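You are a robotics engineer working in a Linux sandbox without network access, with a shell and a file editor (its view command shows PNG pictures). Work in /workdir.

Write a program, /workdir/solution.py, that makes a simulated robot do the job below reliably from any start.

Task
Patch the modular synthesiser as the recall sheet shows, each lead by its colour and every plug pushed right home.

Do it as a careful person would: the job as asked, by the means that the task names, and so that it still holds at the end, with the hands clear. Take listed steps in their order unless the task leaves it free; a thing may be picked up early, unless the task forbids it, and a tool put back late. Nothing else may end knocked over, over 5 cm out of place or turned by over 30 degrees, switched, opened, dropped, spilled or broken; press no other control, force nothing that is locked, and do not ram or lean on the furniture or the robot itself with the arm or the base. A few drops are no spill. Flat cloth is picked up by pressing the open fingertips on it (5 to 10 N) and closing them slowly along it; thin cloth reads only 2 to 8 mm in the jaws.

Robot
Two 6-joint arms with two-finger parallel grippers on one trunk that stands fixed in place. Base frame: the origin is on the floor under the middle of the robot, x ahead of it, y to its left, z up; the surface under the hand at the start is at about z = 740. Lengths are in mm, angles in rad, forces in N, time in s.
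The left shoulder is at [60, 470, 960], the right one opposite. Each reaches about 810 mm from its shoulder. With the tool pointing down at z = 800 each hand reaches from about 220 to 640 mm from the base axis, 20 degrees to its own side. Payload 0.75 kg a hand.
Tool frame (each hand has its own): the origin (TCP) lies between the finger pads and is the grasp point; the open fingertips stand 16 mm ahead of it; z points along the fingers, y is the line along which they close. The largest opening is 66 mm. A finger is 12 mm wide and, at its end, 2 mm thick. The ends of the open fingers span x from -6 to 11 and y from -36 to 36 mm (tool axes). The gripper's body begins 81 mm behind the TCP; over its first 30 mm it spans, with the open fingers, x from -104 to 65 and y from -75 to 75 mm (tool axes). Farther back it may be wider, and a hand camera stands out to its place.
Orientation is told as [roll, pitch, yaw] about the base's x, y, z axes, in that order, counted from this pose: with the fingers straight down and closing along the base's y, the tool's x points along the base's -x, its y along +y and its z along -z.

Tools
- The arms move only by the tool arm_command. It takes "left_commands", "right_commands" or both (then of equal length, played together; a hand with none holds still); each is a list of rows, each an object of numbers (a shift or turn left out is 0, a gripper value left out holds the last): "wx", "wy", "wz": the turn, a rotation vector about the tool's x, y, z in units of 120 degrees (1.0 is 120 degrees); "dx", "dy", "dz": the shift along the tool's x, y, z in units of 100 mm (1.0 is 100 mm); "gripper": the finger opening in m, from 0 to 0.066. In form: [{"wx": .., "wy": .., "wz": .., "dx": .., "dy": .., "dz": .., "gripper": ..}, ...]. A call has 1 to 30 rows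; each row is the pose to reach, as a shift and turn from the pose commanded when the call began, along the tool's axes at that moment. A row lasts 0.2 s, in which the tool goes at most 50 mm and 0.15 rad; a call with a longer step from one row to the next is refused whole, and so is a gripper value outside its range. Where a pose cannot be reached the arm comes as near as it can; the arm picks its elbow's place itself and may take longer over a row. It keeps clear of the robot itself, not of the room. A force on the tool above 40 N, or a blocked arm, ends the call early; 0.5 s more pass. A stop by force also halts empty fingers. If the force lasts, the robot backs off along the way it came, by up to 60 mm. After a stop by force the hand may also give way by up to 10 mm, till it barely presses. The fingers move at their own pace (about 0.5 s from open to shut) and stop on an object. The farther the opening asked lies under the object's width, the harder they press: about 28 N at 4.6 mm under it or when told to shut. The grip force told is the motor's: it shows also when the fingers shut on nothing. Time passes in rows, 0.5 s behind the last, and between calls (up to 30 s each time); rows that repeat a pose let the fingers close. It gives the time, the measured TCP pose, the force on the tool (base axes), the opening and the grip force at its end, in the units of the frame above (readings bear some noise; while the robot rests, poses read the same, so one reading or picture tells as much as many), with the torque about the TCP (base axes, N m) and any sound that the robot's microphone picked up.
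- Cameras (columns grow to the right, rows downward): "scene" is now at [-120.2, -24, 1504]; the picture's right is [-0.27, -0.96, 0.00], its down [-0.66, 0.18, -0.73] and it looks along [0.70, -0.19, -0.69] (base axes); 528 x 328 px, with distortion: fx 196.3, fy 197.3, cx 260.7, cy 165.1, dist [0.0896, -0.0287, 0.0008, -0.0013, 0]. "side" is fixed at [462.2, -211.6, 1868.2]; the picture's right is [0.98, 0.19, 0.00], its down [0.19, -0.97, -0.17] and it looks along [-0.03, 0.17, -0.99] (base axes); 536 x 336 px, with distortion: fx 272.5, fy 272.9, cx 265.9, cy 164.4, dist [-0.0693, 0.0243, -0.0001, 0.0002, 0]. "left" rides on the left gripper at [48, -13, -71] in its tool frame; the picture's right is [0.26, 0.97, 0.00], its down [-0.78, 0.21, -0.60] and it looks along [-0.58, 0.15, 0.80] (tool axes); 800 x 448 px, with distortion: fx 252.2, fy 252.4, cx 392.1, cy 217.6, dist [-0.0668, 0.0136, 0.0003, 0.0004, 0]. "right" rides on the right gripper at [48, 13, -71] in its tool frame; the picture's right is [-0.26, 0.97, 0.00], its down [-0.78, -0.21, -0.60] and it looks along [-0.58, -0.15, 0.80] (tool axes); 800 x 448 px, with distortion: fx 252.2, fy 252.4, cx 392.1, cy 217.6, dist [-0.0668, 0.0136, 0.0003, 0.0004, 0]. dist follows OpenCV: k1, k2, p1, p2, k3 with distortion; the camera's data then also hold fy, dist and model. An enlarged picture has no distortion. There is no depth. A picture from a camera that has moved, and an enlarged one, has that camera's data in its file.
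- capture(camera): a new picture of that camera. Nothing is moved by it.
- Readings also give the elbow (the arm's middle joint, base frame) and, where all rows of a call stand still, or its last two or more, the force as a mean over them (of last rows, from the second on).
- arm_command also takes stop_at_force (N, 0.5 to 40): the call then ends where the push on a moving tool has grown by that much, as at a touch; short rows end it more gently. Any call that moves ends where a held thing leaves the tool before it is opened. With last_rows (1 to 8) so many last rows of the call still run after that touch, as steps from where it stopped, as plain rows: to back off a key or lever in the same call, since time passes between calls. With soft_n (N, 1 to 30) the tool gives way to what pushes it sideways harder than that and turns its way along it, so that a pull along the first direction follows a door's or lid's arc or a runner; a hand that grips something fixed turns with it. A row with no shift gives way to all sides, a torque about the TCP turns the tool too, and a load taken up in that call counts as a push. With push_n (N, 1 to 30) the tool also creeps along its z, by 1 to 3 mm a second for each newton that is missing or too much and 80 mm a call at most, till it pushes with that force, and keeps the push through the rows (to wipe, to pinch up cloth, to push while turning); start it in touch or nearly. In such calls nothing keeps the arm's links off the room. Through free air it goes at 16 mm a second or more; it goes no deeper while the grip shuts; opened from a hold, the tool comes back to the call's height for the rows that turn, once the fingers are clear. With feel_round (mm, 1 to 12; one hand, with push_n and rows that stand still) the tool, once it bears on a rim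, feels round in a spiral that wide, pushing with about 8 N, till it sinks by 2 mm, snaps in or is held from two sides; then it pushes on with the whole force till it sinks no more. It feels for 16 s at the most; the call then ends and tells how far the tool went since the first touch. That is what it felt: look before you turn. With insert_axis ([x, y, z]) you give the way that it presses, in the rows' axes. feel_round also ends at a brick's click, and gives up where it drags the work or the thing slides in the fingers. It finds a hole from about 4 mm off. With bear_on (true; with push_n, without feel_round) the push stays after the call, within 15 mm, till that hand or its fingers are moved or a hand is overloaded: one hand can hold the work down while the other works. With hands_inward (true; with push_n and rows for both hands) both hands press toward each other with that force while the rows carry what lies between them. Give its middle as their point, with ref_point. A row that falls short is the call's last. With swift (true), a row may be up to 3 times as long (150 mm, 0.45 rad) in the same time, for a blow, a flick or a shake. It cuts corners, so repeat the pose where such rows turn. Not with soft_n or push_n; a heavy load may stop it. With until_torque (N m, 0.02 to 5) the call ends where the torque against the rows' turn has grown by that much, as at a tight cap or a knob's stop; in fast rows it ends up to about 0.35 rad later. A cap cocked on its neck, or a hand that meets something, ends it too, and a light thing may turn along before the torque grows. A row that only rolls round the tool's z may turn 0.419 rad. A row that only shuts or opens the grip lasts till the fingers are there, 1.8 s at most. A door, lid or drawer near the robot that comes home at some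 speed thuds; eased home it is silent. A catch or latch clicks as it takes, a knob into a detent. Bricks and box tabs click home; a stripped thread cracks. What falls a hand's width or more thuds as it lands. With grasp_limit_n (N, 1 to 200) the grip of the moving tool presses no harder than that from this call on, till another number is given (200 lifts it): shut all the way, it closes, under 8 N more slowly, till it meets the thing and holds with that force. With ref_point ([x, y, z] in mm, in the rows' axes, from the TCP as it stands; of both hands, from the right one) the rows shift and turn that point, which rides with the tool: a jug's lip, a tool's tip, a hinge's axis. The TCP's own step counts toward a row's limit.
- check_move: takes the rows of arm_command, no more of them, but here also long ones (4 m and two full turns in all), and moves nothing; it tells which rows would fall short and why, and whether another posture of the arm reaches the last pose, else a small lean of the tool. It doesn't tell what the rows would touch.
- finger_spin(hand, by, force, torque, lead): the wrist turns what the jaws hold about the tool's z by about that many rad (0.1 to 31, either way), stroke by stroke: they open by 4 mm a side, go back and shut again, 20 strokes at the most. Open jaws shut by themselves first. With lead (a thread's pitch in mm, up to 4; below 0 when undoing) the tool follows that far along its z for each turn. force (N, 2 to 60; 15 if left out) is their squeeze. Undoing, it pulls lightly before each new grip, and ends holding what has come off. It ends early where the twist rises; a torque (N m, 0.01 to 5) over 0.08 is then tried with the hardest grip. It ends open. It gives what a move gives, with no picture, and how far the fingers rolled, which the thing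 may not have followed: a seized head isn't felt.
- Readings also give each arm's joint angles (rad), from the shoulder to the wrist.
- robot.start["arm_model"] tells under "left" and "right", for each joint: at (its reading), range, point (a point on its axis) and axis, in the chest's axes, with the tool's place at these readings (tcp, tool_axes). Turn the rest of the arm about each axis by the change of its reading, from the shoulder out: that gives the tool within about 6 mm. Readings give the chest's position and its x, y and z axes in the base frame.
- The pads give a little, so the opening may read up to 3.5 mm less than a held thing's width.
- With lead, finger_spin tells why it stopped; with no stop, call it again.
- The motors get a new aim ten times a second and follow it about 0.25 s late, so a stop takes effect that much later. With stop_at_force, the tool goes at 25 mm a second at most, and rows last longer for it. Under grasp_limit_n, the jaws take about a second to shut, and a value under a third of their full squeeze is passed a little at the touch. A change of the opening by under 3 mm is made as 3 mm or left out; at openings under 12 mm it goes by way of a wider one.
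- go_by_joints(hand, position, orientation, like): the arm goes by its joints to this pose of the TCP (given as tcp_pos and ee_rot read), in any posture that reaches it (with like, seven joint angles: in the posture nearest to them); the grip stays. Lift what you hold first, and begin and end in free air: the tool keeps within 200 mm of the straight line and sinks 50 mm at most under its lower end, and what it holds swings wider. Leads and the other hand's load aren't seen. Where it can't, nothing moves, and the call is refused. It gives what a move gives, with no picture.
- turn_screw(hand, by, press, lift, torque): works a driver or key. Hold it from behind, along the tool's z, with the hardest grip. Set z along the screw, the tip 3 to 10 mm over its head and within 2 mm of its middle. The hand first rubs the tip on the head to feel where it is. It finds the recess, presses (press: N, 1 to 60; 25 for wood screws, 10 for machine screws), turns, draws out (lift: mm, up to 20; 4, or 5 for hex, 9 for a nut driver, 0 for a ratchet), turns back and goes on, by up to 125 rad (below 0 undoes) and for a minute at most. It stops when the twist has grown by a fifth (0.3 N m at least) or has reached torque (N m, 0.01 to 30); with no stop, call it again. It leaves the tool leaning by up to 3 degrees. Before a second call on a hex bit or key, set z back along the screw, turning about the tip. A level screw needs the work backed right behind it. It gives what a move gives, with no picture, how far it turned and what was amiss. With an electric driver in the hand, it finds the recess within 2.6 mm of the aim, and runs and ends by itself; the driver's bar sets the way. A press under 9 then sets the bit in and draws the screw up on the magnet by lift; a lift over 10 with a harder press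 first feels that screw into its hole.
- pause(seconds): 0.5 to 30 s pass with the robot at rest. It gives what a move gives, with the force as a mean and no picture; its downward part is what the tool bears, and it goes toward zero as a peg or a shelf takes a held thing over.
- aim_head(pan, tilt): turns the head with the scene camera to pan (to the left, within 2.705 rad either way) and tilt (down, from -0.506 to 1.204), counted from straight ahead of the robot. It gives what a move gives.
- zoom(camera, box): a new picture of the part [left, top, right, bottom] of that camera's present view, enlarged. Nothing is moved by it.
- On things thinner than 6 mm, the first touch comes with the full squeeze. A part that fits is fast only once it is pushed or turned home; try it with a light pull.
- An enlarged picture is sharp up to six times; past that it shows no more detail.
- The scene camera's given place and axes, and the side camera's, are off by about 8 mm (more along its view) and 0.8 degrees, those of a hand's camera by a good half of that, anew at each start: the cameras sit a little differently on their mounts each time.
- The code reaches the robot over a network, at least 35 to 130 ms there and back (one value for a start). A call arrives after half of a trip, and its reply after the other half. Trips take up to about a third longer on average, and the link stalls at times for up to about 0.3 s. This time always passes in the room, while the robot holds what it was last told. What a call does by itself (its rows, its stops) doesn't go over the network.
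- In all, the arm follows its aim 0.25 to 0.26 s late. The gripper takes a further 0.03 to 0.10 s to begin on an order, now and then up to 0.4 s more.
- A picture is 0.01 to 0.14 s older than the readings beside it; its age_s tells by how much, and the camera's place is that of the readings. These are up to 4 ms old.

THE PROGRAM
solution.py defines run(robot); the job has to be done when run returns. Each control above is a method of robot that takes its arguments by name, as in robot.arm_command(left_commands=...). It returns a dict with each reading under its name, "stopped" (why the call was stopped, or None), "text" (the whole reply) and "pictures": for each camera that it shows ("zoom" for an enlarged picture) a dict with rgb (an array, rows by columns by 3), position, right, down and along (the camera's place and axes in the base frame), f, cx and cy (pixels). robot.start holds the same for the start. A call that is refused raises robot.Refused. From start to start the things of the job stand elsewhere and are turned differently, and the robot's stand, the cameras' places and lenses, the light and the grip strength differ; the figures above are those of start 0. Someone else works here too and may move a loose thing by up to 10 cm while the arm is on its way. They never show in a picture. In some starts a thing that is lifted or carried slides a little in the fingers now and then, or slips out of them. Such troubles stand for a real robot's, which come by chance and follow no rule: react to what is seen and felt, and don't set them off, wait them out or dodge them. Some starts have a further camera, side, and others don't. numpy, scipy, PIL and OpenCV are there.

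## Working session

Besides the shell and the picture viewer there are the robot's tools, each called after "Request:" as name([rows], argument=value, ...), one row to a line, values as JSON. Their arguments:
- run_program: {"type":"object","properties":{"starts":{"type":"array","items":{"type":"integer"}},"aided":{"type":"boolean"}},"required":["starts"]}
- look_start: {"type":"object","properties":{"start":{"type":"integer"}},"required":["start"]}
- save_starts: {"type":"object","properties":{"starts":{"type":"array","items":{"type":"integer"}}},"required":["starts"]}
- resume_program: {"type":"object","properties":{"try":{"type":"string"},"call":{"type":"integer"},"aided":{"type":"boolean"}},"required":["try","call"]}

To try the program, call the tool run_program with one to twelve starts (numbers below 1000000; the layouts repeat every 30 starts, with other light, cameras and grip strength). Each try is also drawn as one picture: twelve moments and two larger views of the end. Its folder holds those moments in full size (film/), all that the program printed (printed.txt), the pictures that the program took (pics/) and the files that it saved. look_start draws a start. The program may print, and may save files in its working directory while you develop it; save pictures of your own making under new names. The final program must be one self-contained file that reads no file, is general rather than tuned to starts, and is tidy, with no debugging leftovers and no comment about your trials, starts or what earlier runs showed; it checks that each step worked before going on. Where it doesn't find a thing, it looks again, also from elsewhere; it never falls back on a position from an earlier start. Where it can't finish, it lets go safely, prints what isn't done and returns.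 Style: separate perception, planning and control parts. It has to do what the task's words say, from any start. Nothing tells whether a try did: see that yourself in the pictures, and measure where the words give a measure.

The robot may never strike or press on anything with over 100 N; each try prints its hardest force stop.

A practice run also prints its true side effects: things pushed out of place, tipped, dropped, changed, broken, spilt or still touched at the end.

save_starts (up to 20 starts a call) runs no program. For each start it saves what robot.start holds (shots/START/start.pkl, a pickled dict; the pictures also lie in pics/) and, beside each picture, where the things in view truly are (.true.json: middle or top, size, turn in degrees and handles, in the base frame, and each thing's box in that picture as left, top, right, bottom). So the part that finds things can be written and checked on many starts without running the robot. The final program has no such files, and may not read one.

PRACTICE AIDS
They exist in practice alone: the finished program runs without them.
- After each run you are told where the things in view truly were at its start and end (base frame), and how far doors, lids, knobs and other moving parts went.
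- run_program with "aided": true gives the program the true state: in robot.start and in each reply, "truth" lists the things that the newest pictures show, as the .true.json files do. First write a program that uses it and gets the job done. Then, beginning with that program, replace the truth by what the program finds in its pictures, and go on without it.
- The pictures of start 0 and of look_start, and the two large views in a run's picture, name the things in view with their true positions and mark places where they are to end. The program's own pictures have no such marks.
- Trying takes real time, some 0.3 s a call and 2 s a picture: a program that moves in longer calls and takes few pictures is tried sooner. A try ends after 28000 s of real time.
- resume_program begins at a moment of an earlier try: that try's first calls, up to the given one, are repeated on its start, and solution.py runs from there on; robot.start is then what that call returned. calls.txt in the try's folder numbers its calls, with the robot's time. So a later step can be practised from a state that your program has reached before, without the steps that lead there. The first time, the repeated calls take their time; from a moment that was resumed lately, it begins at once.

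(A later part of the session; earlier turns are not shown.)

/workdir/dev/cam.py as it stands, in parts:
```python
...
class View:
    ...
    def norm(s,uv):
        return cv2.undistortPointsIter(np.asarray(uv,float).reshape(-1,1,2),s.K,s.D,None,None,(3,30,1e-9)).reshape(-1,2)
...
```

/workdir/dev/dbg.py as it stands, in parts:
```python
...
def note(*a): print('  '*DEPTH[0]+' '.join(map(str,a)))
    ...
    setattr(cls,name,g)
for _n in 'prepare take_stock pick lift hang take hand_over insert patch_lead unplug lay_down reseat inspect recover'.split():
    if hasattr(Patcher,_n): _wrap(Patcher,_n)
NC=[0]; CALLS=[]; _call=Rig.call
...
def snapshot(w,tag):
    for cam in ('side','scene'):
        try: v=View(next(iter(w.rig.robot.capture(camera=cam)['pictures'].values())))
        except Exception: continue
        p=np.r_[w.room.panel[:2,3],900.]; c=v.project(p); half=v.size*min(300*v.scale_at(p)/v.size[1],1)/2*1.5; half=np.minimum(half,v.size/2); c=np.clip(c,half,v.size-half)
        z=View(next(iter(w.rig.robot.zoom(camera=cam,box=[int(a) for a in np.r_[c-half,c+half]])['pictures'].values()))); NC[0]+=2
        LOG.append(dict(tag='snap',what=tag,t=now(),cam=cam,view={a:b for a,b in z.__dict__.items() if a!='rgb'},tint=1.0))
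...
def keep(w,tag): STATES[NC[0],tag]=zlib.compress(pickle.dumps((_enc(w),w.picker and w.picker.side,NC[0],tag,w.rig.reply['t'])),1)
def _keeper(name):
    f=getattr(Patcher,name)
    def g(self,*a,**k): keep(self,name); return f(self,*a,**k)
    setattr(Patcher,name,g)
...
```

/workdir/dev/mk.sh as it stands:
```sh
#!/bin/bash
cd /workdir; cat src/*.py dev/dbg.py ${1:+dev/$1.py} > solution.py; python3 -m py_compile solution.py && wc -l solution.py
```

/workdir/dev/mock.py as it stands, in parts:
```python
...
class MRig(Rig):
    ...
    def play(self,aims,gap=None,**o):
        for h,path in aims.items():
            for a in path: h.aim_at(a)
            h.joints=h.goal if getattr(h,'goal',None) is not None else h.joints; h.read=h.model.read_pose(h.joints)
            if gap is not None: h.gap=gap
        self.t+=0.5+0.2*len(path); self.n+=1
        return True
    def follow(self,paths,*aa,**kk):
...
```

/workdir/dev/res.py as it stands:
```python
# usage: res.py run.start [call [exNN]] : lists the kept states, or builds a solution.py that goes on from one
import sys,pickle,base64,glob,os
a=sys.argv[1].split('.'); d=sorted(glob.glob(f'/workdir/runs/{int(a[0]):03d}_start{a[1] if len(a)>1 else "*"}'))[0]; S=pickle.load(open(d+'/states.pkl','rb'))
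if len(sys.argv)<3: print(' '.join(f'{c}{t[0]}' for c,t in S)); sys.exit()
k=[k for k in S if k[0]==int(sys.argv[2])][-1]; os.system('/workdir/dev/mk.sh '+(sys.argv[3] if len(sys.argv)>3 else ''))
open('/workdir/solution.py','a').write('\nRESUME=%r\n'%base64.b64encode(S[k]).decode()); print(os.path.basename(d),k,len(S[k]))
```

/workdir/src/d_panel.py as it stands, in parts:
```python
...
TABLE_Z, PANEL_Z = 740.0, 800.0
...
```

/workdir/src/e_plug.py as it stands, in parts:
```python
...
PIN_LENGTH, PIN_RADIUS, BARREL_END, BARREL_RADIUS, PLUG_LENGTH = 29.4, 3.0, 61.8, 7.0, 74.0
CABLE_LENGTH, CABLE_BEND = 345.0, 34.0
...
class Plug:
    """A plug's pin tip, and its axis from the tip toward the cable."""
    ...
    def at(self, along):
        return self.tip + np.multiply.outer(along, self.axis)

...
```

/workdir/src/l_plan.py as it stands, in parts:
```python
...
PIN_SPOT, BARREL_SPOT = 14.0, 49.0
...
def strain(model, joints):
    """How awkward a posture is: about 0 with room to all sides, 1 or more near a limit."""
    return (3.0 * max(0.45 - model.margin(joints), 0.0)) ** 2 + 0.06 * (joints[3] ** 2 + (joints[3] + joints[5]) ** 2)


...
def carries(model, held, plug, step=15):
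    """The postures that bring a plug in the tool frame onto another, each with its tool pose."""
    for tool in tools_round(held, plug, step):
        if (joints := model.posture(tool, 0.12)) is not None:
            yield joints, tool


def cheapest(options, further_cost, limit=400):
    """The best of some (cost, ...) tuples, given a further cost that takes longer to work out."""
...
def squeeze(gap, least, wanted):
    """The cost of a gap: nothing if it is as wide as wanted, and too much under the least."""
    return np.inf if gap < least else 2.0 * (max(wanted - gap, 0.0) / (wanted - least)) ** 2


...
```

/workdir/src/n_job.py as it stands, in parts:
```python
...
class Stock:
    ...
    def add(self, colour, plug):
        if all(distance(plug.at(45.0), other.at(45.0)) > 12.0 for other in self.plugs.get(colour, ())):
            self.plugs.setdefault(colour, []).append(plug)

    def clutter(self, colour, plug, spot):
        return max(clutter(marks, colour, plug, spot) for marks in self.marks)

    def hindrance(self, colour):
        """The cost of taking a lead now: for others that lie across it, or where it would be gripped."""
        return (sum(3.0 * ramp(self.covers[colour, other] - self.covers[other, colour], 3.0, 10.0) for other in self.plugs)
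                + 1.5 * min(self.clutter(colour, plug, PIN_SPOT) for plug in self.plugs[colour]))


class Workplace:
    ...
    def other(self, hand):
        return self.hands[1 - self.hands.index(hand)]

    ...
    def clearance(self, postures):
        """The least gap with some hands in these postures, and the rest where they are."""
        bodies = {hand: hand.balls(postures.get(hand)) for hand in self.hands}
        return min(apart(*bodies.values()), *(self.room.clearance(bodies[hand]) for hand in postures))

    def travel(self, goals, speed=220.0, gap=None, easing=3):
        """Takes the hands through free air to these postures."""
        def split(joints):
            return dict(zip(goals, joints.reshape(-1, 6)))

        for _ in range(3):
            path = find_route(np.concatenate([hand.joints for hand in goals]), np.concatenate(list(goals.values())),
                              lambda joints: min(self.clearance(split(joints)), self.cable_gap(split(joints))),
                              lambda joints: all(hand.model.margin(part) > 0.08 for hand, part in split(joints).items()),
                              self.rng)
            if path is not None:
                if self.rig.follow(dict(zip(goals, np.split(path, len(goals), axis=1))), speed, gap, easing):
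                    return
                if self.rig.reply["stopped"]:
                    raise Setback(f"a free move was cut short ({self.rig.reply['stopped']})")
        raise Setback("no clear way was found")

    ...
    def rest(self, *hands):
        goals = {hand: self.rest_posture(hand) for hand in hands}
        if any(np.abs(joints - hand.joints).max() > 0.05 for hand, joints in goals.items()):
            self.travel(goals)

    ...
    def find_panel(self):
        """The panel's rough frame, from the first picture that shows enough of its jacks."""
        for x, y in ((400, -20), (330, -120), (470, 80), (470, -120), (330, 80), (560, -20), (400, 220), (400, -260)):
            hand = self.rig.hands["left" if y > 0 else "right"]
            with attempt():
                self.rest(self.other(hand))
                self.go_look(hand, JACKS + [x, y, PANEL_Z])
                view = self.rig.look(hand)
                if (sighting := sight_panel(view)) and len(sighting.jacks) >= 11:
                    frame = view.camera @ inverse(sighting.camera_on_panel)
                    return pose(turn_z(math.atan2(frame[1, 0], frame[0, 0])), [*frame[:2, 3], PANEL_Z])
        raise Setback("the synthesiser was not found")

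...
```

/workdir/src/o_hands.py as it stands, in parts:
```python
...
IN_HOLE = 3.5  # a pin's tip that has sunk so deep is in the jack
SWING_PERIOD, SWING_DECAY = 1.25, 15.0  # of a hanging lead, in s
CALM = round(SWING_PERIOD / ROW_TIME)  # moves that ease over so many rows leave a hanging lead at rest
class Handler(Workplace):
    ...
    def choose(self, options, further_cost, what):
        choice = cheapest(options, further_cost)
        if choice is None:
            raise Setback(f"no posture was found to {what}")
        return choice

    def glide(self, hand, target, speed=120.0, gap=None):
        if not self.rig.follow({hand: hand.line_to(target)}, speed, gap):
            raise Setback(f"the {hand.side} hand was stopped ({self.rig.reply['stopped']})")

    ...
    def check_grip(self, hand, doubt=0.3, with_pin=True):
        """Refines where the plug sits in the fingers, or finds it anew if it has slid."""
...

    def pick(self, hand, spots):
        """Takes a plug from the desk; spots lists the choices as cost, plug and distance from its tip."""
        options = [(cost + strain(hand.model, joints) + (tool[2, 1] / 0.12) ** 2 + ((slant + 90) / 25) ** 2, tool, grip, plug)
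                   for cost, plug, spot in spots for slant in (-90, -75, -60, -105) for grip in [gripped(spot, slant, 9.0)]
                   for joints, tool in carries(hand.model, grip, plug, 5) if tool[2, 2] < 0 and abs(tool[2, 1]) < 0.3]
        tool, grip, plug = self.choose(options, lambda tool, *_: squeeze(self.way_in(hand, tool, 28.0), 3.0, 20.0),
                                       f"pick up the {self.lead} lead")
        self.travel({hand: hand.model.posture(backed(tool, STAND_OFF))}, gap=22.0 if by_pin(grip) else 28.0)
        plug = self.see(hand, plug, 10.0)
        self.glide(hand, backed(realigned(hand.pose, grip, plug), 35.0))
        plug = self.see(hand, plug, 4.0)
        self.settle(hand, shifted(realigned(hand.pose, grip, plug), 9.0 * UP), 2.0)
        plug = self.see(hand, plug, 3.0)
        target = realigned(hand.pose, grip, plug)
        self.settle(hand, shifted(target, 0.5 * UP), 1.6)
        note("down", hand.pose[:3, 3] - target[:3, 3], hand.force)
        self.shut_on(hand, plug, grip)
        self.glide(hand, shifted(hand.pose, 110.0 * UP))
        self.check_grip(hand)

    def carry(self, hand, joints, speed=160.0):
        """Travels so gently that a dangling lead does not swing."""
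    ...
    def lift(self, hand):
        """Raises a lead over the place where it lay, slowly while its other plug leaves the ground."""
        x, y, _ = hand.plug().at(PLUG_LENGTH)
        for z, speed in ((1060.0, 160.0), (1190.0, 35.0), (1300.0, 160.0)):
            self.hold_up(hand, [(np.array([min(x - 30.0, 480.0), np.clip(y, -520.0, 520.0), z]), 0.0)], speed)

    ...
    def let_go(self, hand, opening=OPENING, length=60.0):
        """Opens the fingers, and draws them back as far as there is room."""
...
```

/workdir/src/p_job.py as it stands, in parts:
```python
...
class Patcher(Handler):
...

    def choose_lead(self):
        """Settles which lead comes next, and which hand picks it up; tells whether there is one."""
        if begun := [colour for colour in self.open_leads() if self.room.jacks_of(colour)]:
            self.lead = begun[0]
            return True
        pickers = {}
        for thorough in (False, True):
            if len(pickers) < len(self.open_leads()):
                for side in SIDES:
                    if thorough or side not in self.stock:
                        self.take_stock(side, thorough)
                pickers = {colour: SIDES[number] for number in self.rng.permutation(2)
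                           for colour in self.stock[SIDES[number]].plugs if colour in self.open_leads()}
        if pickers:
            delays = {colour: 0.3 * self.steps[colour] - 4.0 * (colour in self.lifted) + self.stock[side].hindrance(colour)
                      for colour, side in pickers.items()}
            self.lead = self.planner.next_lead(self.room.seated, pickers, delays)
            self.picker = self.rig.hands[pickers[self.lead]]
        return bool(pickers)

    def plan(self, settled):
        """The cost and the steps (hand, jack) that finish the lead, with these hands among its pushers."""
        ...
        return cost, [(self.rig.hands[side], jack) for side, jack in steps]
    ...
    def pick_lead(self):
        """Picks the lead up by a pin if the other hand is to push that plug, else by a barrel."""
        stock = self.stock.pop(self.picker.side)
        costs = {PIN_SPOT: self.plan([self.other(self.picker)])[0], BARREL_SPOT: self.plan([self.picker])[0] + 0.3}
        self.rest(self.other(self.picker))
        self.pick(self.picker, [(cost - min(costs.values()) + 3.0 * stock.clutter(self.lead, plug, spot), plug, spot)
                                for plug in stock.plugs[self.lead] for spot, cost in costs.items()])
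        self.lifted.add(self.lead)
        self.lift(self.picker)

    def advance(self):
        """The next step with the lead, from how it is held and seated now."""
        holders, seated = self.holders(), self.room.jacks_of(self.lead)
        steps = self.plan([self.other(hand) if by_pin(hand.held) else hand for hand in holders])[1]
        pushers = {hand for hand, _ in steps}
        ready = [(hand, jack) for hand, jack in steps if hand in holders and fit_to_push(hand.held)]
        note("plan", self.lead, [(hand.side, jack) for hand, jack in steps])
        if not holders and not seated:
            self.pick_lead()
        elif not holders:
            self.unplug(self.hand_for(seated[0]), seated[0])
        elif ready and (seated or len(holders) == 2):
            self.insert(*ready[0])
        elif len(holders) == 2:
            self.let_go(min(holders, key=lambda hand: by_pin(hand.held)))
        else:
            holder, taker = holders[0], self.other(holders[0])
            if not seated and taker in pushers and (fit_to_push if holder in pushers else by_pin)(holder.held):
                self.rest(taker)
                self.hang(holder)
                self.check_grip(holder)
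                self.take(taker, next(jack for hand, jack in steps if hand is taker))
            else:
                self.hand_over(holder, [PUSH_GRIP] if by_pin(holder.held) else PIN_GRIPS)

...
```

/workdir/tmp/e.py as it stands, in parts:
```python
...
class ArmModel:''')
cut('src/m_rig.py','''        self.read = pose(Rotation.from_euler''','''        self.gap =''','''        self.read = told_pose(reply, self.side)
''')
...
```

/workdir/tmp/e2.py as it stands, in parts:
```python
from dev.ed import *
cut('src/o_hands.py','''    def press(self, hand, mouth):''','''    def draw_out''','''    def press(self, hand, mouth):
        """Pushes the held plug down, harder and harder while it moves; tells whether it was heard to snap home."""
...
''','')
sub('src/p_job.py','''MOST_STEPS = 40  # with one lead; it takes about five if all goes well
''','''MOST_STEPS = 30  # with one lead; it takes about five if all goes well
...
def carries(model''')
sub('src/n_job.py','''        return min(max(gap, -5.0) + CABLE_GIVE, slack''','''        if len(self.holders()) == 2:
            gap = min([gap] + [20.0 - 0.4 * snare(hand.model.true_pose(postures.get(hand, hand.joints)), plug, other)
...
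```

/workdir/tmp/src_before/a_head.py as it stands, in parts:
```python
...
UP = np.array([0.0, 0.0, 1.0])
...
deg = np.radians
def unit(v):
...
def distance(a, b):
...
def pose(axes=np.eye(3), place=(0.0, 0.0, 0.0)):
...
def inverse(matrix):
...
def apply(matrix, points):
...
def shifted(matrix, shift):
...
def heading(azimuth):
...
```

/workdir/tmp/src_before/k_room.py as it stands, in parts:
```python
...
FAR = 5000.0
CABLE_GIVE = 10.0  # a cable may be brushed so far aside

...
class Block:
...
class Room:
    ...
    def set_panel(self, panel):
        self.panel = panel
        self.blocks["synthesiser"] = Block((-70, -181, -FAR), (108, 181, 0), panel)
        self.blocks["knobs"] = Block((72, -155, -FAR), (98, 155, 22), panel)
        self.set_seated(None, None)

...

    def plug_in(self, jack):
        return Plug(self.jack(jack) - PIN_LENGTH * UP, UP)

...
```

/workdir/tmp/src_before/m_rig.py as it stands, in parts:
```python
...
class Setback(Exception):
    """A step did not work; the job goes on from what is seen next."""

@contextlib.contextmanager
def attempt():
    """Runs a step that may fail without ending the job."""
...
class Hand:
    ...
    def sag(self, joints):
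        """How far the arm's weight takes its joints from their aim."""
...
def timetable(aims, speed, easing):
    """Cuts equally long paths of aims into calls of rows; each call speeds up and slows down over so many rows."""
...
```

View /workdir/tmp/m.png

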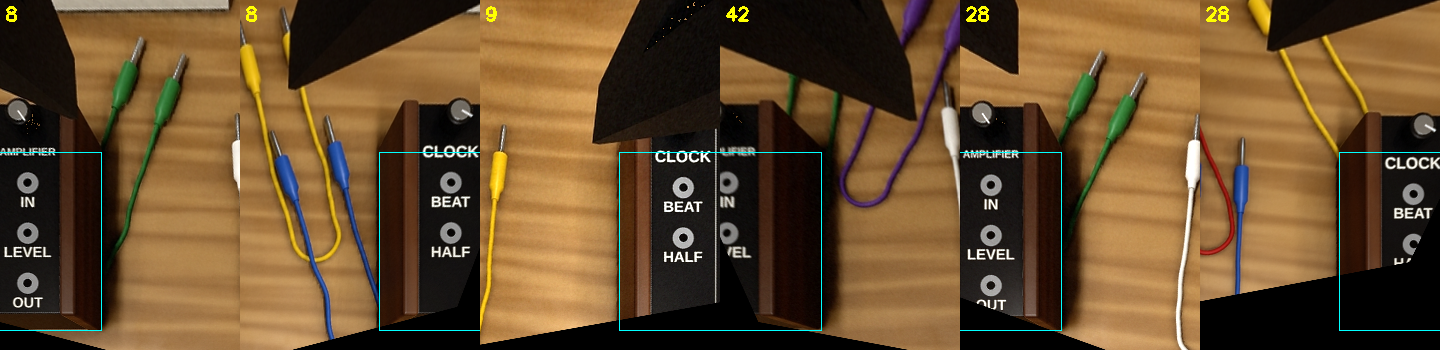

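```bash
cd /workdir; cat > dev/ex21.py <<'EOF'
def tug(w,hand,anchor,direction,lengths,speed=50.0):
    for length in lengths:
        plug=Plug(anchor+(length+PLUG_LENGTH)*direction,-direction)
        options=[(strain(hand.model,j)+distance(j,hand.joints),j) for j,_ in carries(hand.model,hand.held,plug,10)]
        joints,=w.choose(options,lambda j:squeeze(w.clearance({hand:j}),3.0,20.0),'tug')
        ok=w.rig.follow({hand:np.linspace(hand.joints,joints,12)[1:]},speed) if length==lengths[0] else follow_on(w,hand,joints,speed)
        hand.goal=joints
        note(length,ok,hand.plug().at(PLUG_LENGTH).round(),'dist',distance(hand.plug().at(PLUG_LENGTH),anchor).round(),hand.force,np.linalg.norm(hand.force).round(1),hand.gap)
        if length in lengths[1::2] or not ok: snapshot(w,str(length))
        if not ok: break
def follow_on(w,hand,joints,speed):
    aims=np.array([hand.aim]+[j-hand.sag(j) for j in np.linspace(hand.goal,joints,6)[1:]])
    return all(w.rig.play(c) for c in timetable({hand:aims},speed,2))
def inner_plug(w,side,colour):
    return min(w.stock[side].plugs[colour],key=lambda p:abs(apply(inverse(w.room.panel),p.at(100.))[1]))
def entry(w,plug):
    pts=plug.at(np.arange(PLUG_LENGTH,260.,2.)); q=apply(inverse(w.room.panel),pts)
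    return pts[np.argmax((q[:,0]<108)&(np.abs(q[:,1])<181))]
def job(w,tag):
    side,w.lead,back,elev=EXP; hand=w.rig.hands[side]; plug=inner_plug(w,side,w.lead); a=entry(w,plug); note('entry',a,apply(inverse(w.room.panel),a))
    w.rest(w.other(hand)); w.glide0=w.glide
    w.glide=lambda h,t,*a,**k: w.glide0(h,shifted(h.pose,20*UP) if h.held is not None and t[2,3]>h.pose[2,3]+100 else t,*a,**k)
    w.pick(hand,[(0.0,plug,BARREL_SPOT)]); del w.glide,w.glide0; w.anchor=a; keep(w,'held'); note('held at call',NC[0]); go(w)
def go(w):
    side,w.lead,back,elev=EXP; hand=w.rig.hands[side]
    d=w.room.panel[:3,:3]@(np.array([math.sin(deg(back)),-hand.model.sign*math.cos(deg(back)),0])*math.cos(deg(elev))+UP*math.sin(deg(elev)))
    tug(w,hand,w.anchor,d,[70,110,150,190,230,270,310,350,390,430])
EXP=('left','blue',25,20)
EOF
python3 dev/res.py 40.9; python3 dev/res.py 40.9 51 ex21; head -60 runs/040_start9/calls.txt | tail -12
```

```text
51x
2386 solution.py
040_start9 (51, 'x') 205056
44 74.4 s zoom
45 77.4 s arm_command
46 77.5 s zoom
47 80.3 s arm_command
48 82.1 s arm_command
49 82.2 s zoom
50 85.3 s arm_command
51 85.4 s zoom
52 86.2 s capture
53 86.3 s zoom
54 86.4 s capture
55 86.5 s zoom
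```

Request:
resume_program(try="040_start9", call=51)

```text
start 9: the program ran to its end; ended at 102 s after 17 calls; force stops 0; side effects: modular blue lead b is still touched; picture: runs/041_start9/film.png
truly, at the start (base frame, mm): yellow patch lead middle [343.0, 341.0, 743.0]; yellow patch plug middle [471.0, 356.0, 747.0], turned 87.0 degrees; yellow patch plug middle [468.0, 311.0, 747.0], turned 87.0 degrees; white patch lead middle [513.0, -233.0, 743.0]; white patch plug middle [639.0, -210.0, 747.0], turned 90.0 degrees; white patch plug middle [639.0, -255.0, 747.0], turned 90.0 degrees; blue patch lead middle [467.0, 95.0, 743.0]; blue patch plug middle [573.0, 167.0, 747.0], turned 115.0 degrees; blue patch plug middle [591.0, 126.0, 747.0], turned 115.0 degrees; green patch lead middle [343.0, -260.0, 743.0]; green patch plug middle [470.0, -238.0, 747.0], turned 86.0 degrees; green patch plug middle [468.0, -282.0, 747.0], turned 90.0 degrees; red patch lead middle [445.0, 434.0, 743.0]; red patch plug middle [571.0, 454.0, 747.0], turned 89.0 degrees; red patch plug middle [570.0, 409.0, 747.0], turned 89.0 degrees; purple patch lead middle [525.0, -349.0, 743.0]
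truly, at the end (base frame, mm): yellow patch lead middle [343.0, 341.0, 743.0]; yellow patch plug middle [471.0, 356.0, 747.0], turned 87.0 degrees; yellow patch plug middle [468.0, 311.0, 747.0], turned 87.0 degrees; white patch lead middle [513.0, -233.0, 743.0]; white patch plug middle [639.0, -210.0, 747.0], turned 90.0 degrees; white patch plug middle [639.0, -255.0, 747.0], turned 90.0 degrees; blue patch lead middle [467.0, 95.0, 744.0]; blue patch plug middle [573.0, 167.0, 747.0], turned 115.0 degrees; blue patch plug middle [588.0, 127.0, 761.0], turned 114.0 degrees; green patch lead middle [343.0, -260.0, 743.0]; green patch plug middle [470.0, -238.0, 747.0], turned 86.0 degrees; green patch plug middle [468.0, -282.0, 747.0], turned 90.0 degrees; red patch lead middle [445.0, 434.0, 743.0]; red patch plug middle [571.0, 454.0, 747.0], turned 89.0 degrees; red patch plug middle [570.0, 409.0, 747.0], turned 89.0 degrees; purple patch lead middle [525.0, -349.0, 743.0]
['run:2352', 'job:2381', 'go:2385', 'tug:2363', 'choose:1666']
                                                                                                                                                                                                        
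                                                                                                                                                                                                        
                                                                                                                                                                                                        
                                                                                                                                                                                                        
                                                                                                                                                                                                        
                                                                                                                                                                                                        
                                                                                                                                                                                                        
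                                                                                                                                                                                                        
                                                                                                                                                                                                        
                                                                                                                                                                                                        
                                                                                                                                                                                                        
                                                                                                                                                                                                        
seated 0 t 100.9 real 16
```

```bash
cd /workdir; grep -v '^ *$' runs/041_start9/printed.txt | cut -c1-200; sed -n '50,72p' runs/041_start9/calls.txt | tr '\n' ';'
```

```text
entry [491.7  92.6 747.9] [106.2  71.3 -52.1]
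>pick blue left t=88 c=52
  chose at 2.17
  fit#0 0.80 [-1.4 -1.4  3.7] 0.3
  fit#1 0.92 [ 0.1 -0.4 -1.2] 0.6
  fit#2 0.91 [ 0.   0.2 -0.6] 0.2
  down [ 0.6 -0.2  0.8] [ 0.4 -0.4  4.9]
  grip#3 left 1.5 0.79
  holds at 47.4 slant -75.0 [-0.2  9.3] 12.4
  grip#4 left 0.3 0.79
  holds at 47.5 slant -75.1 [-0.2  9.5] 12.3
held at call 64
chose at inf
FAILED 100.9 Setback('no posture was found to tug') ['run:2352', 'job:2381', 'go:2385', 'tug:2363', 'choose:1666']
seated 0 t 100.9 real 16
50 85.3 s arm_command;51 85.4 s zoom;52 88.1 s arm_command;53 91.5 s arm_command;54 91.6 s zoom;55 93.4 s arm_command;56 93.5 s zoom;57 95.2 s arm_command;58 96.4 s arm_command;59 96.5 s zoom;60 97.9 s arm_command;61 99.1 s arm_command;62 99.2 s zoom;63 100.9 s arm_command;64 101.0 s zoom;65 101.2 s capture;66 101.3 s zoom;67 101.4 s capture;68 101.5 s zoom;
```

```bash
cd /workdir; python3 - <<'EOF'
from dev.ed import *
sub('dev/ex21.py','''    for length in lengths:
        plug=Plug(anchor+(length+PLUG_LENGTH)*direction,-direction)
''','''    first=hand.plug().at(PLUG_LENGTH)+15*UP
    for length in lengths:
        end=first+(anchor+430*direction-first)*length/430; axis=unit(anchor-end); plug=Plug(end-PLUG_LENGTH*axis,axis)
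''')
sub('dev/ex21.py','[70,110,150,190,230,270,310,350,390,430]','[40,90,140,190,230,270,310,350,390,430]')
sub('dev/ex21.py',"    side,w.lead,back,elev=EXP; hand=w.rig.hands[side]; plug","    if tag=='held': return go(w)\n    side,w.lead,back,elev=EXP; hand=w.rig.hands[side]; plug")
EOF
sed -i "s/(' '\*200+'\\\\n')\*12/' '*2400+'\\\\n'/" dev/dbg.py; tail -2 dev/dbg.py | cut -c1-250; python3 dev/res.py 41.9 64 ex21
```

```text
        pickle.dump(STATES,open('states.pkl','wb'))
        pickle.dump(LOG,open('log.pkl','wb')); pickle.dump(CALLS,open('calls.pkl','wb')); print(' '*2400+'\n'+f'seated {len(w.room.seated)} t {now()} real {time.time()-t0:.0f}')
2388 solution.py
041_start9 (64, 'held') 205159
```

Request:
resume_program(try="041_start9", call=64)

```text
start 9: the program ran to its end; ended at 123 s after 34 calls; force stops 0; side effects: modular blue lead b is still touched; picture: runs/042_start9/film.png
truly, at the start (base frame, mm): yellow patch lead middle [343.0, 341.0, 743.0]; yellow patch plug middle [471.0, 356.0, 747.0], turned 87.0 degrees; yellow patch plug middle [468.0, 311.0, 747.0], turned 87.0 degrees; white patch lead middle [513.0, -233.0, 743.0]; white patch plug middle [639.0, -210.0, 747.0], turned 90.0 degrees; white patch plug middle [639.0, -255.0, 747.0], turned 90.0 degrees; blue patch lead middle [467.0, 95.0, 743.0]; blue patch plug middle [573.0, 167.0, 747.0], turned 115.0 degrees; blue patch plug middle [591.0, 126.0, 747.0], turned 115.0 degrees; green patch lead middle [343.0, -260.0, 743.0]; green patch plug middle [470.0, -238.0, 747.0], turned 86.0 degrees; green patch plug middle [468.0, -282.0, 747.0], turned 90.0 degrees; red patch lead middle [445.0, 434.0, 743.0]; red patch plug middle [571.0, 454.0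, 747.0], turned 89.0 degrees; red patch plug middle [570.0, 409.0, 747.0], turned 89.0 degrees; purple patch lead middle [525.0, -349.0, 743.0]
truly, at the end (base frame, mm): yellow patch lead middle [343.0, 344.0, 743.0]; yellow patch plug middle [470.0, 367.0, 747.0], turned 93.0 degrees; yellow patch plug middle [464.0, 352.0, 747.0], turned 108.0 degrees; white patch lead middle [513.0, -233.0, 743.0]; white patch plug middle [639.0, -210.0, 747.0], turned 90.0 degrees; white patch plug middle [639.0, -255.0, 747.0], turned 90.0 degrees; blue patch lead middle [608.0, 366.0, 794.0]; blue patch plug middle [514.0, 342.0, 754.0], turned 57.0 degrees; blue patch plug middle [650.0, 497.0, 895.0], turned -167.0 degrees; green patch lead middle [343.0, -260.0, 743.0]; green patch plug middle [470.0, -238.0, 747.0], turned 86.0 degrees; green patch plug middle [468.0, -282.0, 747.0], turned 90.0 degrees; red patch lead middle [445.0, 434.0, 743.0]; red patch plug middle [571.0, 454.0, 747.0], turned 89.0 degrees; red patch plug middle [570.0, 409.0, 747.0], turned 89.0 degrees; purple patch lead middle [525.0, -349.0, 743.0]
se at 0.27
430 True [625. 476. 883.] dist 427.0 [-0.3  0.3 -1.1] 1.2 12.3
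                                                                                                                                                                                                                                                                                                                                                                                                                                                                                                                                                                                                                                                                                                                                                                                                                                                                                                                                                                                                                                                                                                                                                                                                                                                                                                                                                                                                                                                                                                                                                                                                                                                                                                                                                                                                                                                                                                                                                                                                                                                                                                                                                                                                                                                                                                                                                                                                                                                                                                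
seated 0 t 122.3 real 46
```

```bash
cd /workdir; grep -v '^ *$' runs/042_start9/printed.txt | grep -v "chose at" | cut -c1-200
```

```text
40 True [537. 130. 777.] dist 66.0 [-0.5 -8.4 -6.3] 10.5 12.3
90 True [529. 148. 777.] dist 73.0 [ -3.  -13.3  -8.8] 16.2 12.3
140 True [542. 186. 790.] dist 114.0 [ -3.6 -13.8  -9.4] 17.1 12.3
190 True [554. 223. 803.] dist 155.0 [ -4.3 -13.5  -9. ] 16.8 12.3
230 True [563. 251. 813.] dist 186.0 [ -4.4 -14.  -10.2] 17.9 12.3
270 True [574. 285. 824.] dist 223.0 [ -3.9 -13.2  -8.3] 16.1 12.3
310 True [586. 318. 838.] dist 261.0 [ -2.  -12.7  -8.9] 15.6 12.3
350 True [597. 358. 847.] dist 302.0 [ -3.3 -10.6  -6.2] 12.7 12.3
390 True [606. 392. 856.] dist 338.0 [-3.3 -9.1 -6.3] 11.5 12.3
430 True [625. 476. 883.] dist 427.0 [-0.3  0.3 -1.1] 1.2 12.3
seated 0 t 122.3 real 46
```

```bash
cd /workdir; python3 - <<'EOF'
from dev.ed import *
sub('dev/dbg.py',"print(' '*2400+'\\n'+f'seated","print('\\t'*2400+'\\n'+f'seated")
sub('src/k_room.py','''CABLE_GIVE = 10.0''','''CASE_LOW, CASE_HIGH = np.array([-70.0, -181.0, -FAR]), np.array([108.0, 181.0, 0.0])  # in the panel frame
CABLE_GIVE = 10.0''')
sub('src/k_room.py','Block((-70, -181, -FAR), (108, 181, 0), panel)','Block(CASE_LOW, CASE_HIGH, panel)')
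sub('src/k_room.py','''    def plug_in(self, jack):''','''    def runs_under_case(self, plug):
        """Whether the cable of a plug on the desk heads in under the synthesiser."""
        spots = apply(inverse(self.panel), plug.at(PLUG_LENGTH + np.arange(0.0, 150.0, 10.0)))
        return np.all((spots > CASE_LOW + 6.0) & (spots < CASE_HIGH - 6.0), axis=1).any()

    def foot_of_case(self, plug):
        """The point at the foot of the synthesiser that a plug's cable heads for."""
        spots = apply(inverse(self.panel), plug.at(PLUG_LENGTH + np.arange(0.0, 300.0, 5.0)))
        nearest = np.clip(spots, CASE_LOW, CASE_HIGH)
        return np.r_[apply(self.panel, nearest[np.argmin(distance(spots[:, :2], nearest[:, :2]))])[:2], TABLE_Z + 5.0]

    def plug_in(self, jack):''')
sub('src/o_hands.py','''        self.glide(hand, shifted(hand.pose, 110.0 * UP))
        self.check_grip(hand)

''','''        self.glide(hand, shifted(hand.pose, rise * UP))
        self.check_grip(hand)

    def drag_path(self, hand, anchor, direction):
        """Postures that draw the held plug away from a point, in line with its cable, till all the lead has passed it."""
        first, last = hand.plug().at(PLUG_LENGTH) + 15.0 * UP, anchor + (CABLE_LENGTH + 90.0) * direction
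        path = [hand.joints]
        for end in np.linspace(first, last, 10)[1:]:
            plug = Plug(end - PLUG_LENGTH * unit(anchor - end), unit(anchor - end))
            options = [(strain(hand.model, joints) + distance(joints, path[-1]), joints)
                       for joints, _ in carries(hand.model, hand.held, plug, 10) if np.abs(joints - path[-1]).max() < 1.0]
            if (choice := cheapest(options, lambda joints: squeeze(self.clearance({hand: joints}), 3.0, 20.0))) is None:
                return None
            path += list(np.linspace(path[-1], *choice, 6)[1:])
        return path[1:]

    def drag_free(self, hand):
        """Draws a lead whose cable is pinched under the synthesiser out to the side, so that its loop rolls out."""
        anchor = self.room.foot_of_case(hand.plug())
        for back, rise in DRAGS:
            level = self.room.panel[:3, :3] @ heading(hand.model.sign * deg(back - 90.0))
            if path := self.drag_path(hand, anchor, math.cos(deg(rise)) * level + math.sin(deg(rise)) * UP):
                went_on = self.rig.follow({hand: path}, 50.0)
                note("drag", back, rise, went_on, hand.plug().at(PLUG_LENGTH), hand.force)
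                self.check_grip(hand)
                if went_on and distance(hand.plug().at(PLUG_LENGTH), anchor) > CABLE_LENGTH + 60.0:
                    return
        raise Setback(f"the {self.lead} lead is caught under the synthesiser")

''')
sub('src/o_hands.py','''    def pick(self, hand, spots):
        """Takes a plug from the desk; spots lists the choices as cost, plug and distance from its tip."""''','''    def pick(self, hand, spots, rise):
        """Takes a plug up from the desk; spots lists the choices as cost, plug and distance from its tip."""''')
sub('src/o_hands.py','''SWING_PERIOD, SWING''','''DRAGS = ((25, 20), (25, 35), (15, 50), (35, 45), (0, 30), (10, 65), (25, 20), (25, 35), (15, 50))  # degrees back and up
SWING_PERIOD, SWING''')
cut('src/p_job.py','''        stock = self.stock.pop(self.picker.side)
''','''    def advance''','''        stock = self.stock.pop(self.picker.side)
        plugs = stock.plugs[self.lead]
        costs = {PIN_SPOT: self.plan([self.other(self.picker)])[0], BARREL_SPOT: self.plan([self.picker])[0] + 0.3}
        spots = [(cost - min(costs.values()), plug, spot) for plug in plugs for spot, cost in costs.items()]
        if pinched := self.pinched(stock, self.lead):
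            spots = [(abs(apply(inverse(self.room.panel), plug.at(PLUG_LENGTH))[1]) / 10, plug, BARREL_SPOT) for plug in plugs]
        self.rest(self.other(self.picker))
        self.pick(self.picker, [(cost + 3.0 * stock.clutter(self.lead, plug, spot), plug, spot) for cost, plug, spot in spots],
                  20.0 if pinched else 110.0)
        self.lifted.add(self.lead)
        if pinched:
            self.drag_free(self.picker)
        self.lift(self.picker)

''')
sub('src/p_job.py','''    def choose_lead(self):''','''    def pinched(self, stock, colour):
        return any(map(self.room.runs_under_case, stock.plugs[colour]))

    def choose_lead(self):''')
sub('src/p_job.py','''            delays = {colour: 0.3 * self.steps[colour] - 4.0 * (colour in self.lifted) + self.stock[side].hindrance(colour)
                      for colour, side in pickers.items()}''','''            delays = {colour: 0.3 * self.steps[colour] - 4.0 * (colour in self.lifted) + self.stock[side].hindrance(colour)
                      - 0.7 * self.pinched(self.stock[side], colour) for colour, side in pickers.items()}''')
sub('dev/dbg.py','take_stock pick lift','take_stock pick drag_free lift')
EOF
```

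```text
(no output)
```

```bash
cd /workdir; python3 - <<'EOF'
from dev.ed import *
sub('src/o_hands.py','''        raise Setback(f"the {self.lead} lead is caught under the synthesiser")
''','''        with attempt():
            self.glide(hand, shifted(hand.pose, -max(self.clearance({hand: hand.joints}) - 15.0, 0.0) * UP))
        self.let_go(hand)
        raise Setback(f"the {self.lead} lead is caught under the synthesiser")
''')
sub('src/p_job.py','''        self.pick(self.picker, [(cost + 3.0 * stock.clutter(self.lead, plug, spot), plug, spot) for cost, plug, spot in spots],
                  20.0 if pinched else 110.0)
        self.lifted.add(self.lead)
        if pinched:
            self.drag_free(self.picker)
        self.lift(self.picker)
''','''        variety = min(self.steps[self.lead] - 1.0, 6.0)
        self.pick(self.picker, [(cost + 3.0 * stock.clutter(self.lead, plug, spot) + variety * self.rng.random(), plug, spot)
                                for cost, plug, spot in spots], 20.0 if pinched else 110.0)
        self.lifted.add(self.lead)
        if not pinched:
            try:
                return self.lift(self.picker)
            except Stopped:
                self.check_grip(self.picker)
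        self.drag_free(self.picker)
        return self.lift(self.picker)
''')
sub('src/m_rig.py','''@contextlib.contextmanager''','''class Stopped(Setback):
    """Something held an arm back on its way through free air."""


@contextlib.contextmanager''')
sub('src/n_job.py','''raise Setback(f"a free move was cut short''','''raise Stopped(f"a free move was cut short''')
sub('dev/dbg.py','''def _keeper(name):
    f=getattr(Patcher,name)
    def g(self,*a,**k): keep(self,name); return f(self,*a,**k)''','''SETBACKS=[0]; MOST=[10]; _print=print
def print(*a,**k):
    SETBACKS[0]+=a[:1]==('setback:',); _print(*a,**k)
def _keeper(name):
    f=getattr(Patcher,name)
    def g(self,*a,**k):
        keep(self,name)
        if SETBACKS[0]>MOST[0]: raise RuntimeError('too many setbacks')
        return f(self,*a,**k)''')
EOF
timeout 300 python3 dev/mock.py 4 5; dev/mk.sh
```

```text
4 [425. -30.]  y:htLR g:tLhL w:htLR r:tRhR b:tRhR p:htLR 12 575s cpu 45
2424 solution.py
```

Request:
run_program(starts=[68,69,72,58])

```text
start 68: the program ran to its end; ended at 1255 s after 802 calls; force stops 0; side effects: none; picture: runs/043_start68/film.png
truly, at the start (base frame, mm): yellow patch lead middle [472.0, 217.0, 743.0]; yellow patch plug middle [587.0, 273.0, 747.0], turned 106.0 degrees; yellow patch plug middle [600.0, 230.0, 747.0], turned 106.0 degrees; white patch lead middle [383.0, -393.0, 743.0]; white patch plug middle [506.0, -361.0, 747.0], turned 94.0 degrees; white patch plug middle [510.0, -406.0, 747.0], turned 94.0 degrees; blue patch lead middle [367.0, 171.0, 744.0]; blue patch plug middle [480.0, 235.0, 747.0], turned 105.0 degrees; blue patch plug middle [494.0, 183.0, 747.0], turned 106.0 degrees; green patch lead middle [456.0, -227.0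, 743.0]; green patch plug middle [582.0, -249.0, 747.0], turned 70.0 degrees; green patch plug middle [566.0, -291.0, 747.0], turned 70.0 degrees; red patch lead middle [267.0, 484.0, 743.0]; red patch plug middle [386.0, 439.0, 747.0], turned 59.0 degrees; red patch plug middle [363.0, 400.0, 747.0], turned 59.0 degrees; purple patch lead middle [302.0, -551.0, 743.0]
truly, at the end (base frame, mm): yellow patch lead middle [531.0, 122.0, 901.0]; yellow patch plug middle [518.0, 48.0, 808.0], turned -2.0 degrees; yellow patch plug middle [535.0, 101.0, 808.0], turned 129.0 degrees; white patch lead middle [538.0, 25.0, 873.0]; white patch plug middle [482.0, -59.0, 808.0], turned -102.0 degrees; white patch plug middle [495.0, 114.0, 808.0], turned 64.0 degrees; blue patch lead middle [384.0, 254.0, 758.0]; blue patch plug middle [216.0, 246.0, 747.0], turned 111.0 degrees; blue patch plug middle [493.0, 187.0, 753.0], turned 78.0 degrees; green patch lead middle [420.0, -24.0, 846.0]; green patch plug middle [500.0, -6.0, 808.0], turned -107.0 degrees; green patch plug middle [423.0, -98.0, 808.0], turned -64.0 degrees; red patch lead middle [446.0, -81.0, 933.0]; red patch plug middle [441.0, -45.0, 808.0], turned 103.0 degrees; red patch plug middle [464.0, -112.0, 808.0], turned 1.0 degrees; purple patch lead middle [302.0, -551.0, 743.0]
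untimeError('too many setbacks') ['run:2418', 'job:2415', 'work:2316']
																																																																																																																																																																																																																																																																																																																																																																																																																																																																																																																																																																																																																																																																																																																																																																																																																																																																																																																																																																																																																																																																																																																																																																																																																																																																																																																																																																																																																																																																																																																																																																																																																																																																																																																																																																																																																																																																																																																																																																																																																																																																																																																																																																																																																																																																																																																																																																																																																									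																																																																							
seated 8 t 1253.8 real 1952

start 69: the program ran to its end; ended at 1615 s after 1029 calls; force stops 0; side effects: none; picture: runs/043_start69/film.png
truly, at the start (base frame, mm): yellow patch lead middle [344.0, 341.0, 743.0]; yellow patch plug middle [471.0, 356.0, 747.0], turned 87.0 degrees; yellow patch plug middle [468.0, 311.0, 747.0], turned 87.0 degrees; white patch lead middle [513.0, -233.0, 743.0]; white patch plug middle [639.0, -210.0, 747.0], turned 90.0 degrees; white patch plug middle [639.0, -255.0, 747.0], turned 90.0 degrees; blue patch lead middle [467.0, 95.0, 743.0]; blue patch plug middle [573.0, 167.0, 747.0], turned 115.0 degrees; blue patch plug middle [591.0, 126.0, 747.0], turned 115.0 degrees; green patch lead middle [343.0, -260.0, 743.0]; green patch plug middle [470.0, -238.0, 747.0], turned 86.0 degrees; green patch plug middle [468.0, -282.0, 747.0], turned 90.0 degrees; red patch lead middle [445.0, 434.0, 743.0]; red patch plug middle [571.0, 454.0, 747.0], turned 89.0 degrees; red patch plug middle [570.0, 409.0, 747.0], turned 89.0 degrees; purple patch lead middle [525.0, -349.0, 743.0]
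truly, at the end (base frame, mm): yellow patch lead middle [353.0, 98.0, 831.0]; yellow patch plug middle [405.0, 100.0, 808.0], turned 153.0 degrees; yellow patch plug middle [396.0, 155.0, 808.0], turned 98.0 degrees; white patch lead middle [448.0, 99.0, 869.0]; white patch plug middle [354.0, 149.0, 808.0], turned -70.0 degrees; white patch plug middle [422.0, -10.0, 808.0], turned -150.0 degrees; blue patch lead middle [394.0, -24.0, 891.0]; blue patch plug middle [397.0, -127.0, 808.0], turned -108.0 degrees; blue patch plug middle [362.0, 94.0, 808.0], turned -165.0 degrees; green patch lead middle [429.0, -54.0, 839.0]; green patch plug middle [413.0, 45.0, 808.0], turned -91.0 degrees; green patch plug middle [388.0, -72.0, 808.0], turned 92.0 degrees; red patch lead middle [385.0, -66.0, 927.0]; red patch plug middle [380.0, -17.0, 808.0], turned 142.0 degrees; red patch plug middle [431.0, -66.0, 808.0], turned 37.0 degrees; purple patch lead middle [371.0, -98.0, 924.0]
 12: [3.3], 3: [5.2, 1.2], 13: [1.0]} {12: np.int64(0)}
END 1614.2 []
																																																																																																																																																																																																																																																																																																																																																																																																																																																																																																																																																																																																																																																																																																																																																																																																																																																																																																																																																																																																																																																																																																																																																																																																																																																																																																																																																																																			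																																																																																																																																																																																																																																																																																																																																																																																																																																																																																																																																																																																																																																																																																																																																																																																																																																																																																																																																																																																																																																																																																																													
seated 12 t 1614.2 real 2754

start 72: the program ran to its end; ended at 1163 s after 783 calls; force stops 0; side effects: modular red lead a is still touched; modular red lead b is still touched; picture: runs/043_start72/film.png
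truly, at the start (base frame, mm): yellow patch lead middle [468.0, 372.0, 743.0]; yellow patch plug middle [592.0, 402.0, 747.0], turned 94.0 degrees; yellow patch plug middle [595.0, 357.0, 747.0], turned 94.0 degrees; white patch lead middle [416.0, -291.0, 743.0]; white patch plug middle [540.0, -260.0, 747.0], turned 94.0 degrees; white patch plug middle [543.0, -305.0, 747.0], turned 94.0 degrees; blue patch lead middle [433.0, 293.0, 743.0]; blue patch plug middle [559.0, 316.0, 747.0], turned 90.0 degrees; blue patch plug middle [559.0, 271.0, 747.0], turned 90.0 degrees; green patch lead middle [498.0, -108.0, 743.0]; green patch plug middle [626.0, -116.0, 747.0], turned 76.0 degrees; green patch plug middle [615.0, -160.0, 747.0], turned 76.0 degrees; red patch lead middle [328.0, 550.0, 743.0]; red patch plug middle [441.0, 491.0, 747.0], turned 52.0 degrees; red patch plug middle [414.0, 455.0, 747.0], turned 52.0 degrees; purple patch lead middle [539.0, -200.0, 743.0]
truly, at the end (base frame, mm): yellow patch lead middle [495.0, 54.0, 847.0]; yellow patch plug middle [481.0, 81.0, 808.0], turned -173.0 degrees; yellow patch plug middle [488.0, 136.0, 808.0], turned 94.0 degrees; white patch lead middle [435.0, 21.0, 847.0]; white patch plug middle [466.0, -31.0, 808.0], turned 3.0 degrees; white patch plug middle [446.0, 141.0, 808.0], turned 22.0 degrees; blue patch lead middle [433.0, 293.0, 743.0]; blue patch plug middle [559.0, 316.0, 747.0], turned 90.0 degrees; blue patch plug middle [559.0, 271.0, 747.0], turned 90.0 degrees; green patch lead middle [462.0, -65.0, 835.0]; green patch plug middle [416.0, -80.0, 808.0], turned 179.0 degrees; green patch plug middle [473.0, 25.0, 808.0], turned -29.0 degrees; red patch lead middle [475.0, -16.0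, 1079.0]; red patch plug middle [430.0, -25.0, 936.0], turned 161.0 degrees; red patch plug middle [594.0, 74.0, 1091.0], turned 115.0 degrees; purple patch lead middle [512.0, -232.0, 743.0]
ny setbacks') ['run:2418', 'job:2415', 'work:2317', 'patch_lead:2267']
																																																																																																																																																																																																																																																																																																																																																																																																																																																																																																																																																																																																																																																																																																																																																																																																																																																																																																																																																																																																																																																																																																																																																																																																																																																																																																																																																																																																																																																																																																																																																																																																																																																																																																																																																																																																																																																																																																																																																																																																																																																																																																																																																																																																																								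																																																																																																																																																																																																																																																																								
seated 6 t 1162.3 real 1940

start 58: the program ran to its end; ended at 816 s after 553 calls; force stops 0; side effects: none; picture: runs/043_start58/film.png
truly, at the start (base frame, mm): yellow patch lead middle [495.0, 140.0, 743.0]; yellow patch plug middle [588.0, 230.0, 747.0], turned 125.0 degrees; yellow patch plug middle [612.0, 192.0, 747.0], turned 123.0 degrees; white patch lead middle [367.0, -381.0, 743.0]; white patch plug middle [492.0, -357.0, 747.0], turned 90.0 degrees; white patch plug middle [492.0, -402.0, 747.0], turned 90.0 degrees; blue patch lead middle [291.0, 251.0, 744.0]; blue patch plug middle [417.0, 278.0, 747.0], turned 86.0 degrees; blue patch plug middle [418.0, 231.0, 747.0], turned 93.0 degrees; green patch lead middle [423.0, -218.0, 743.0]; green patch plug middle [548.0, -244.0, 747.0], turned 70.0 degrees; green patch plug middle [531.0, -286.0, 747.0], turned 67.0 degrees; red patch lead middle [413.0, 281.0, 743.0]; red patch plug middle [520.0, 351.0, 747.0], turned 113.0 degrees; red patch plug middle [537.0, 310.0, 747.0], turned 113.0 degrees; purple patch lead middle [315.0, -457.0, 743.0]
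truly, at the end (base frame, mm): yellow patch lead middle [471.0, 166.0, 748.0]; yellow patch plug middle [476.0, 312.0, 752.0], turned 168.0 degrees; yellow patch plug middle [552.0, 253.0, 748.0], turned 149.0 degrees; white patch lead middle [367.0, -384.0, 743.0]; white patch plug middle [489.0, -395.0, 747.0], turned 73.0 degrees; white patch plug middle [492.0, -410.0, 747.0], turned 85.0 degrees; blue patch lead middle [291.0, 250.0, 744.0]; blue patch plug middle [417.0, 278.0, 748.0], turned 86.0 degrees; blue patch plug middle [418.0, 231.0, 747.0], turned 93.0 degrees; green patch lead middle [412.0, -94.0, 906.0]; green patch plug middle [366.0, -138.0, 808.0], turned 5.0 degrees; green patch plug middle [400.0, -23.0, 808.0], turned 52.0 degrees; red patch lead middle [414.0, 282.0, 743.0]; red patch plug middle [520.0, 351.0, 747.0], turned 113.0 degrees; red patch plug middle [537.0, 316.0, 747.0], turned 115.0 degrees; purple patch lead middle [315.0, -457.0, 743.0]
RuntimeError('too many setbacks') ['run:2418', 'job:2415', 'work:2316']
																																																																																																																																																																																																																																																																																																																																																																																																																																																																																																																																																																																																																																																																																																																																																																																																																																																																																																																																																																																																																																																																																																																																																																																																																																																																																																																																																																																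																																																																																																																																																																																																																																																																																																																																																																																																																																																																																																																																																																																																																																																																																																																																																																																																																																																																																																																																																																																																																																																																																																																
seated 2 t 814.7 real 1110
```

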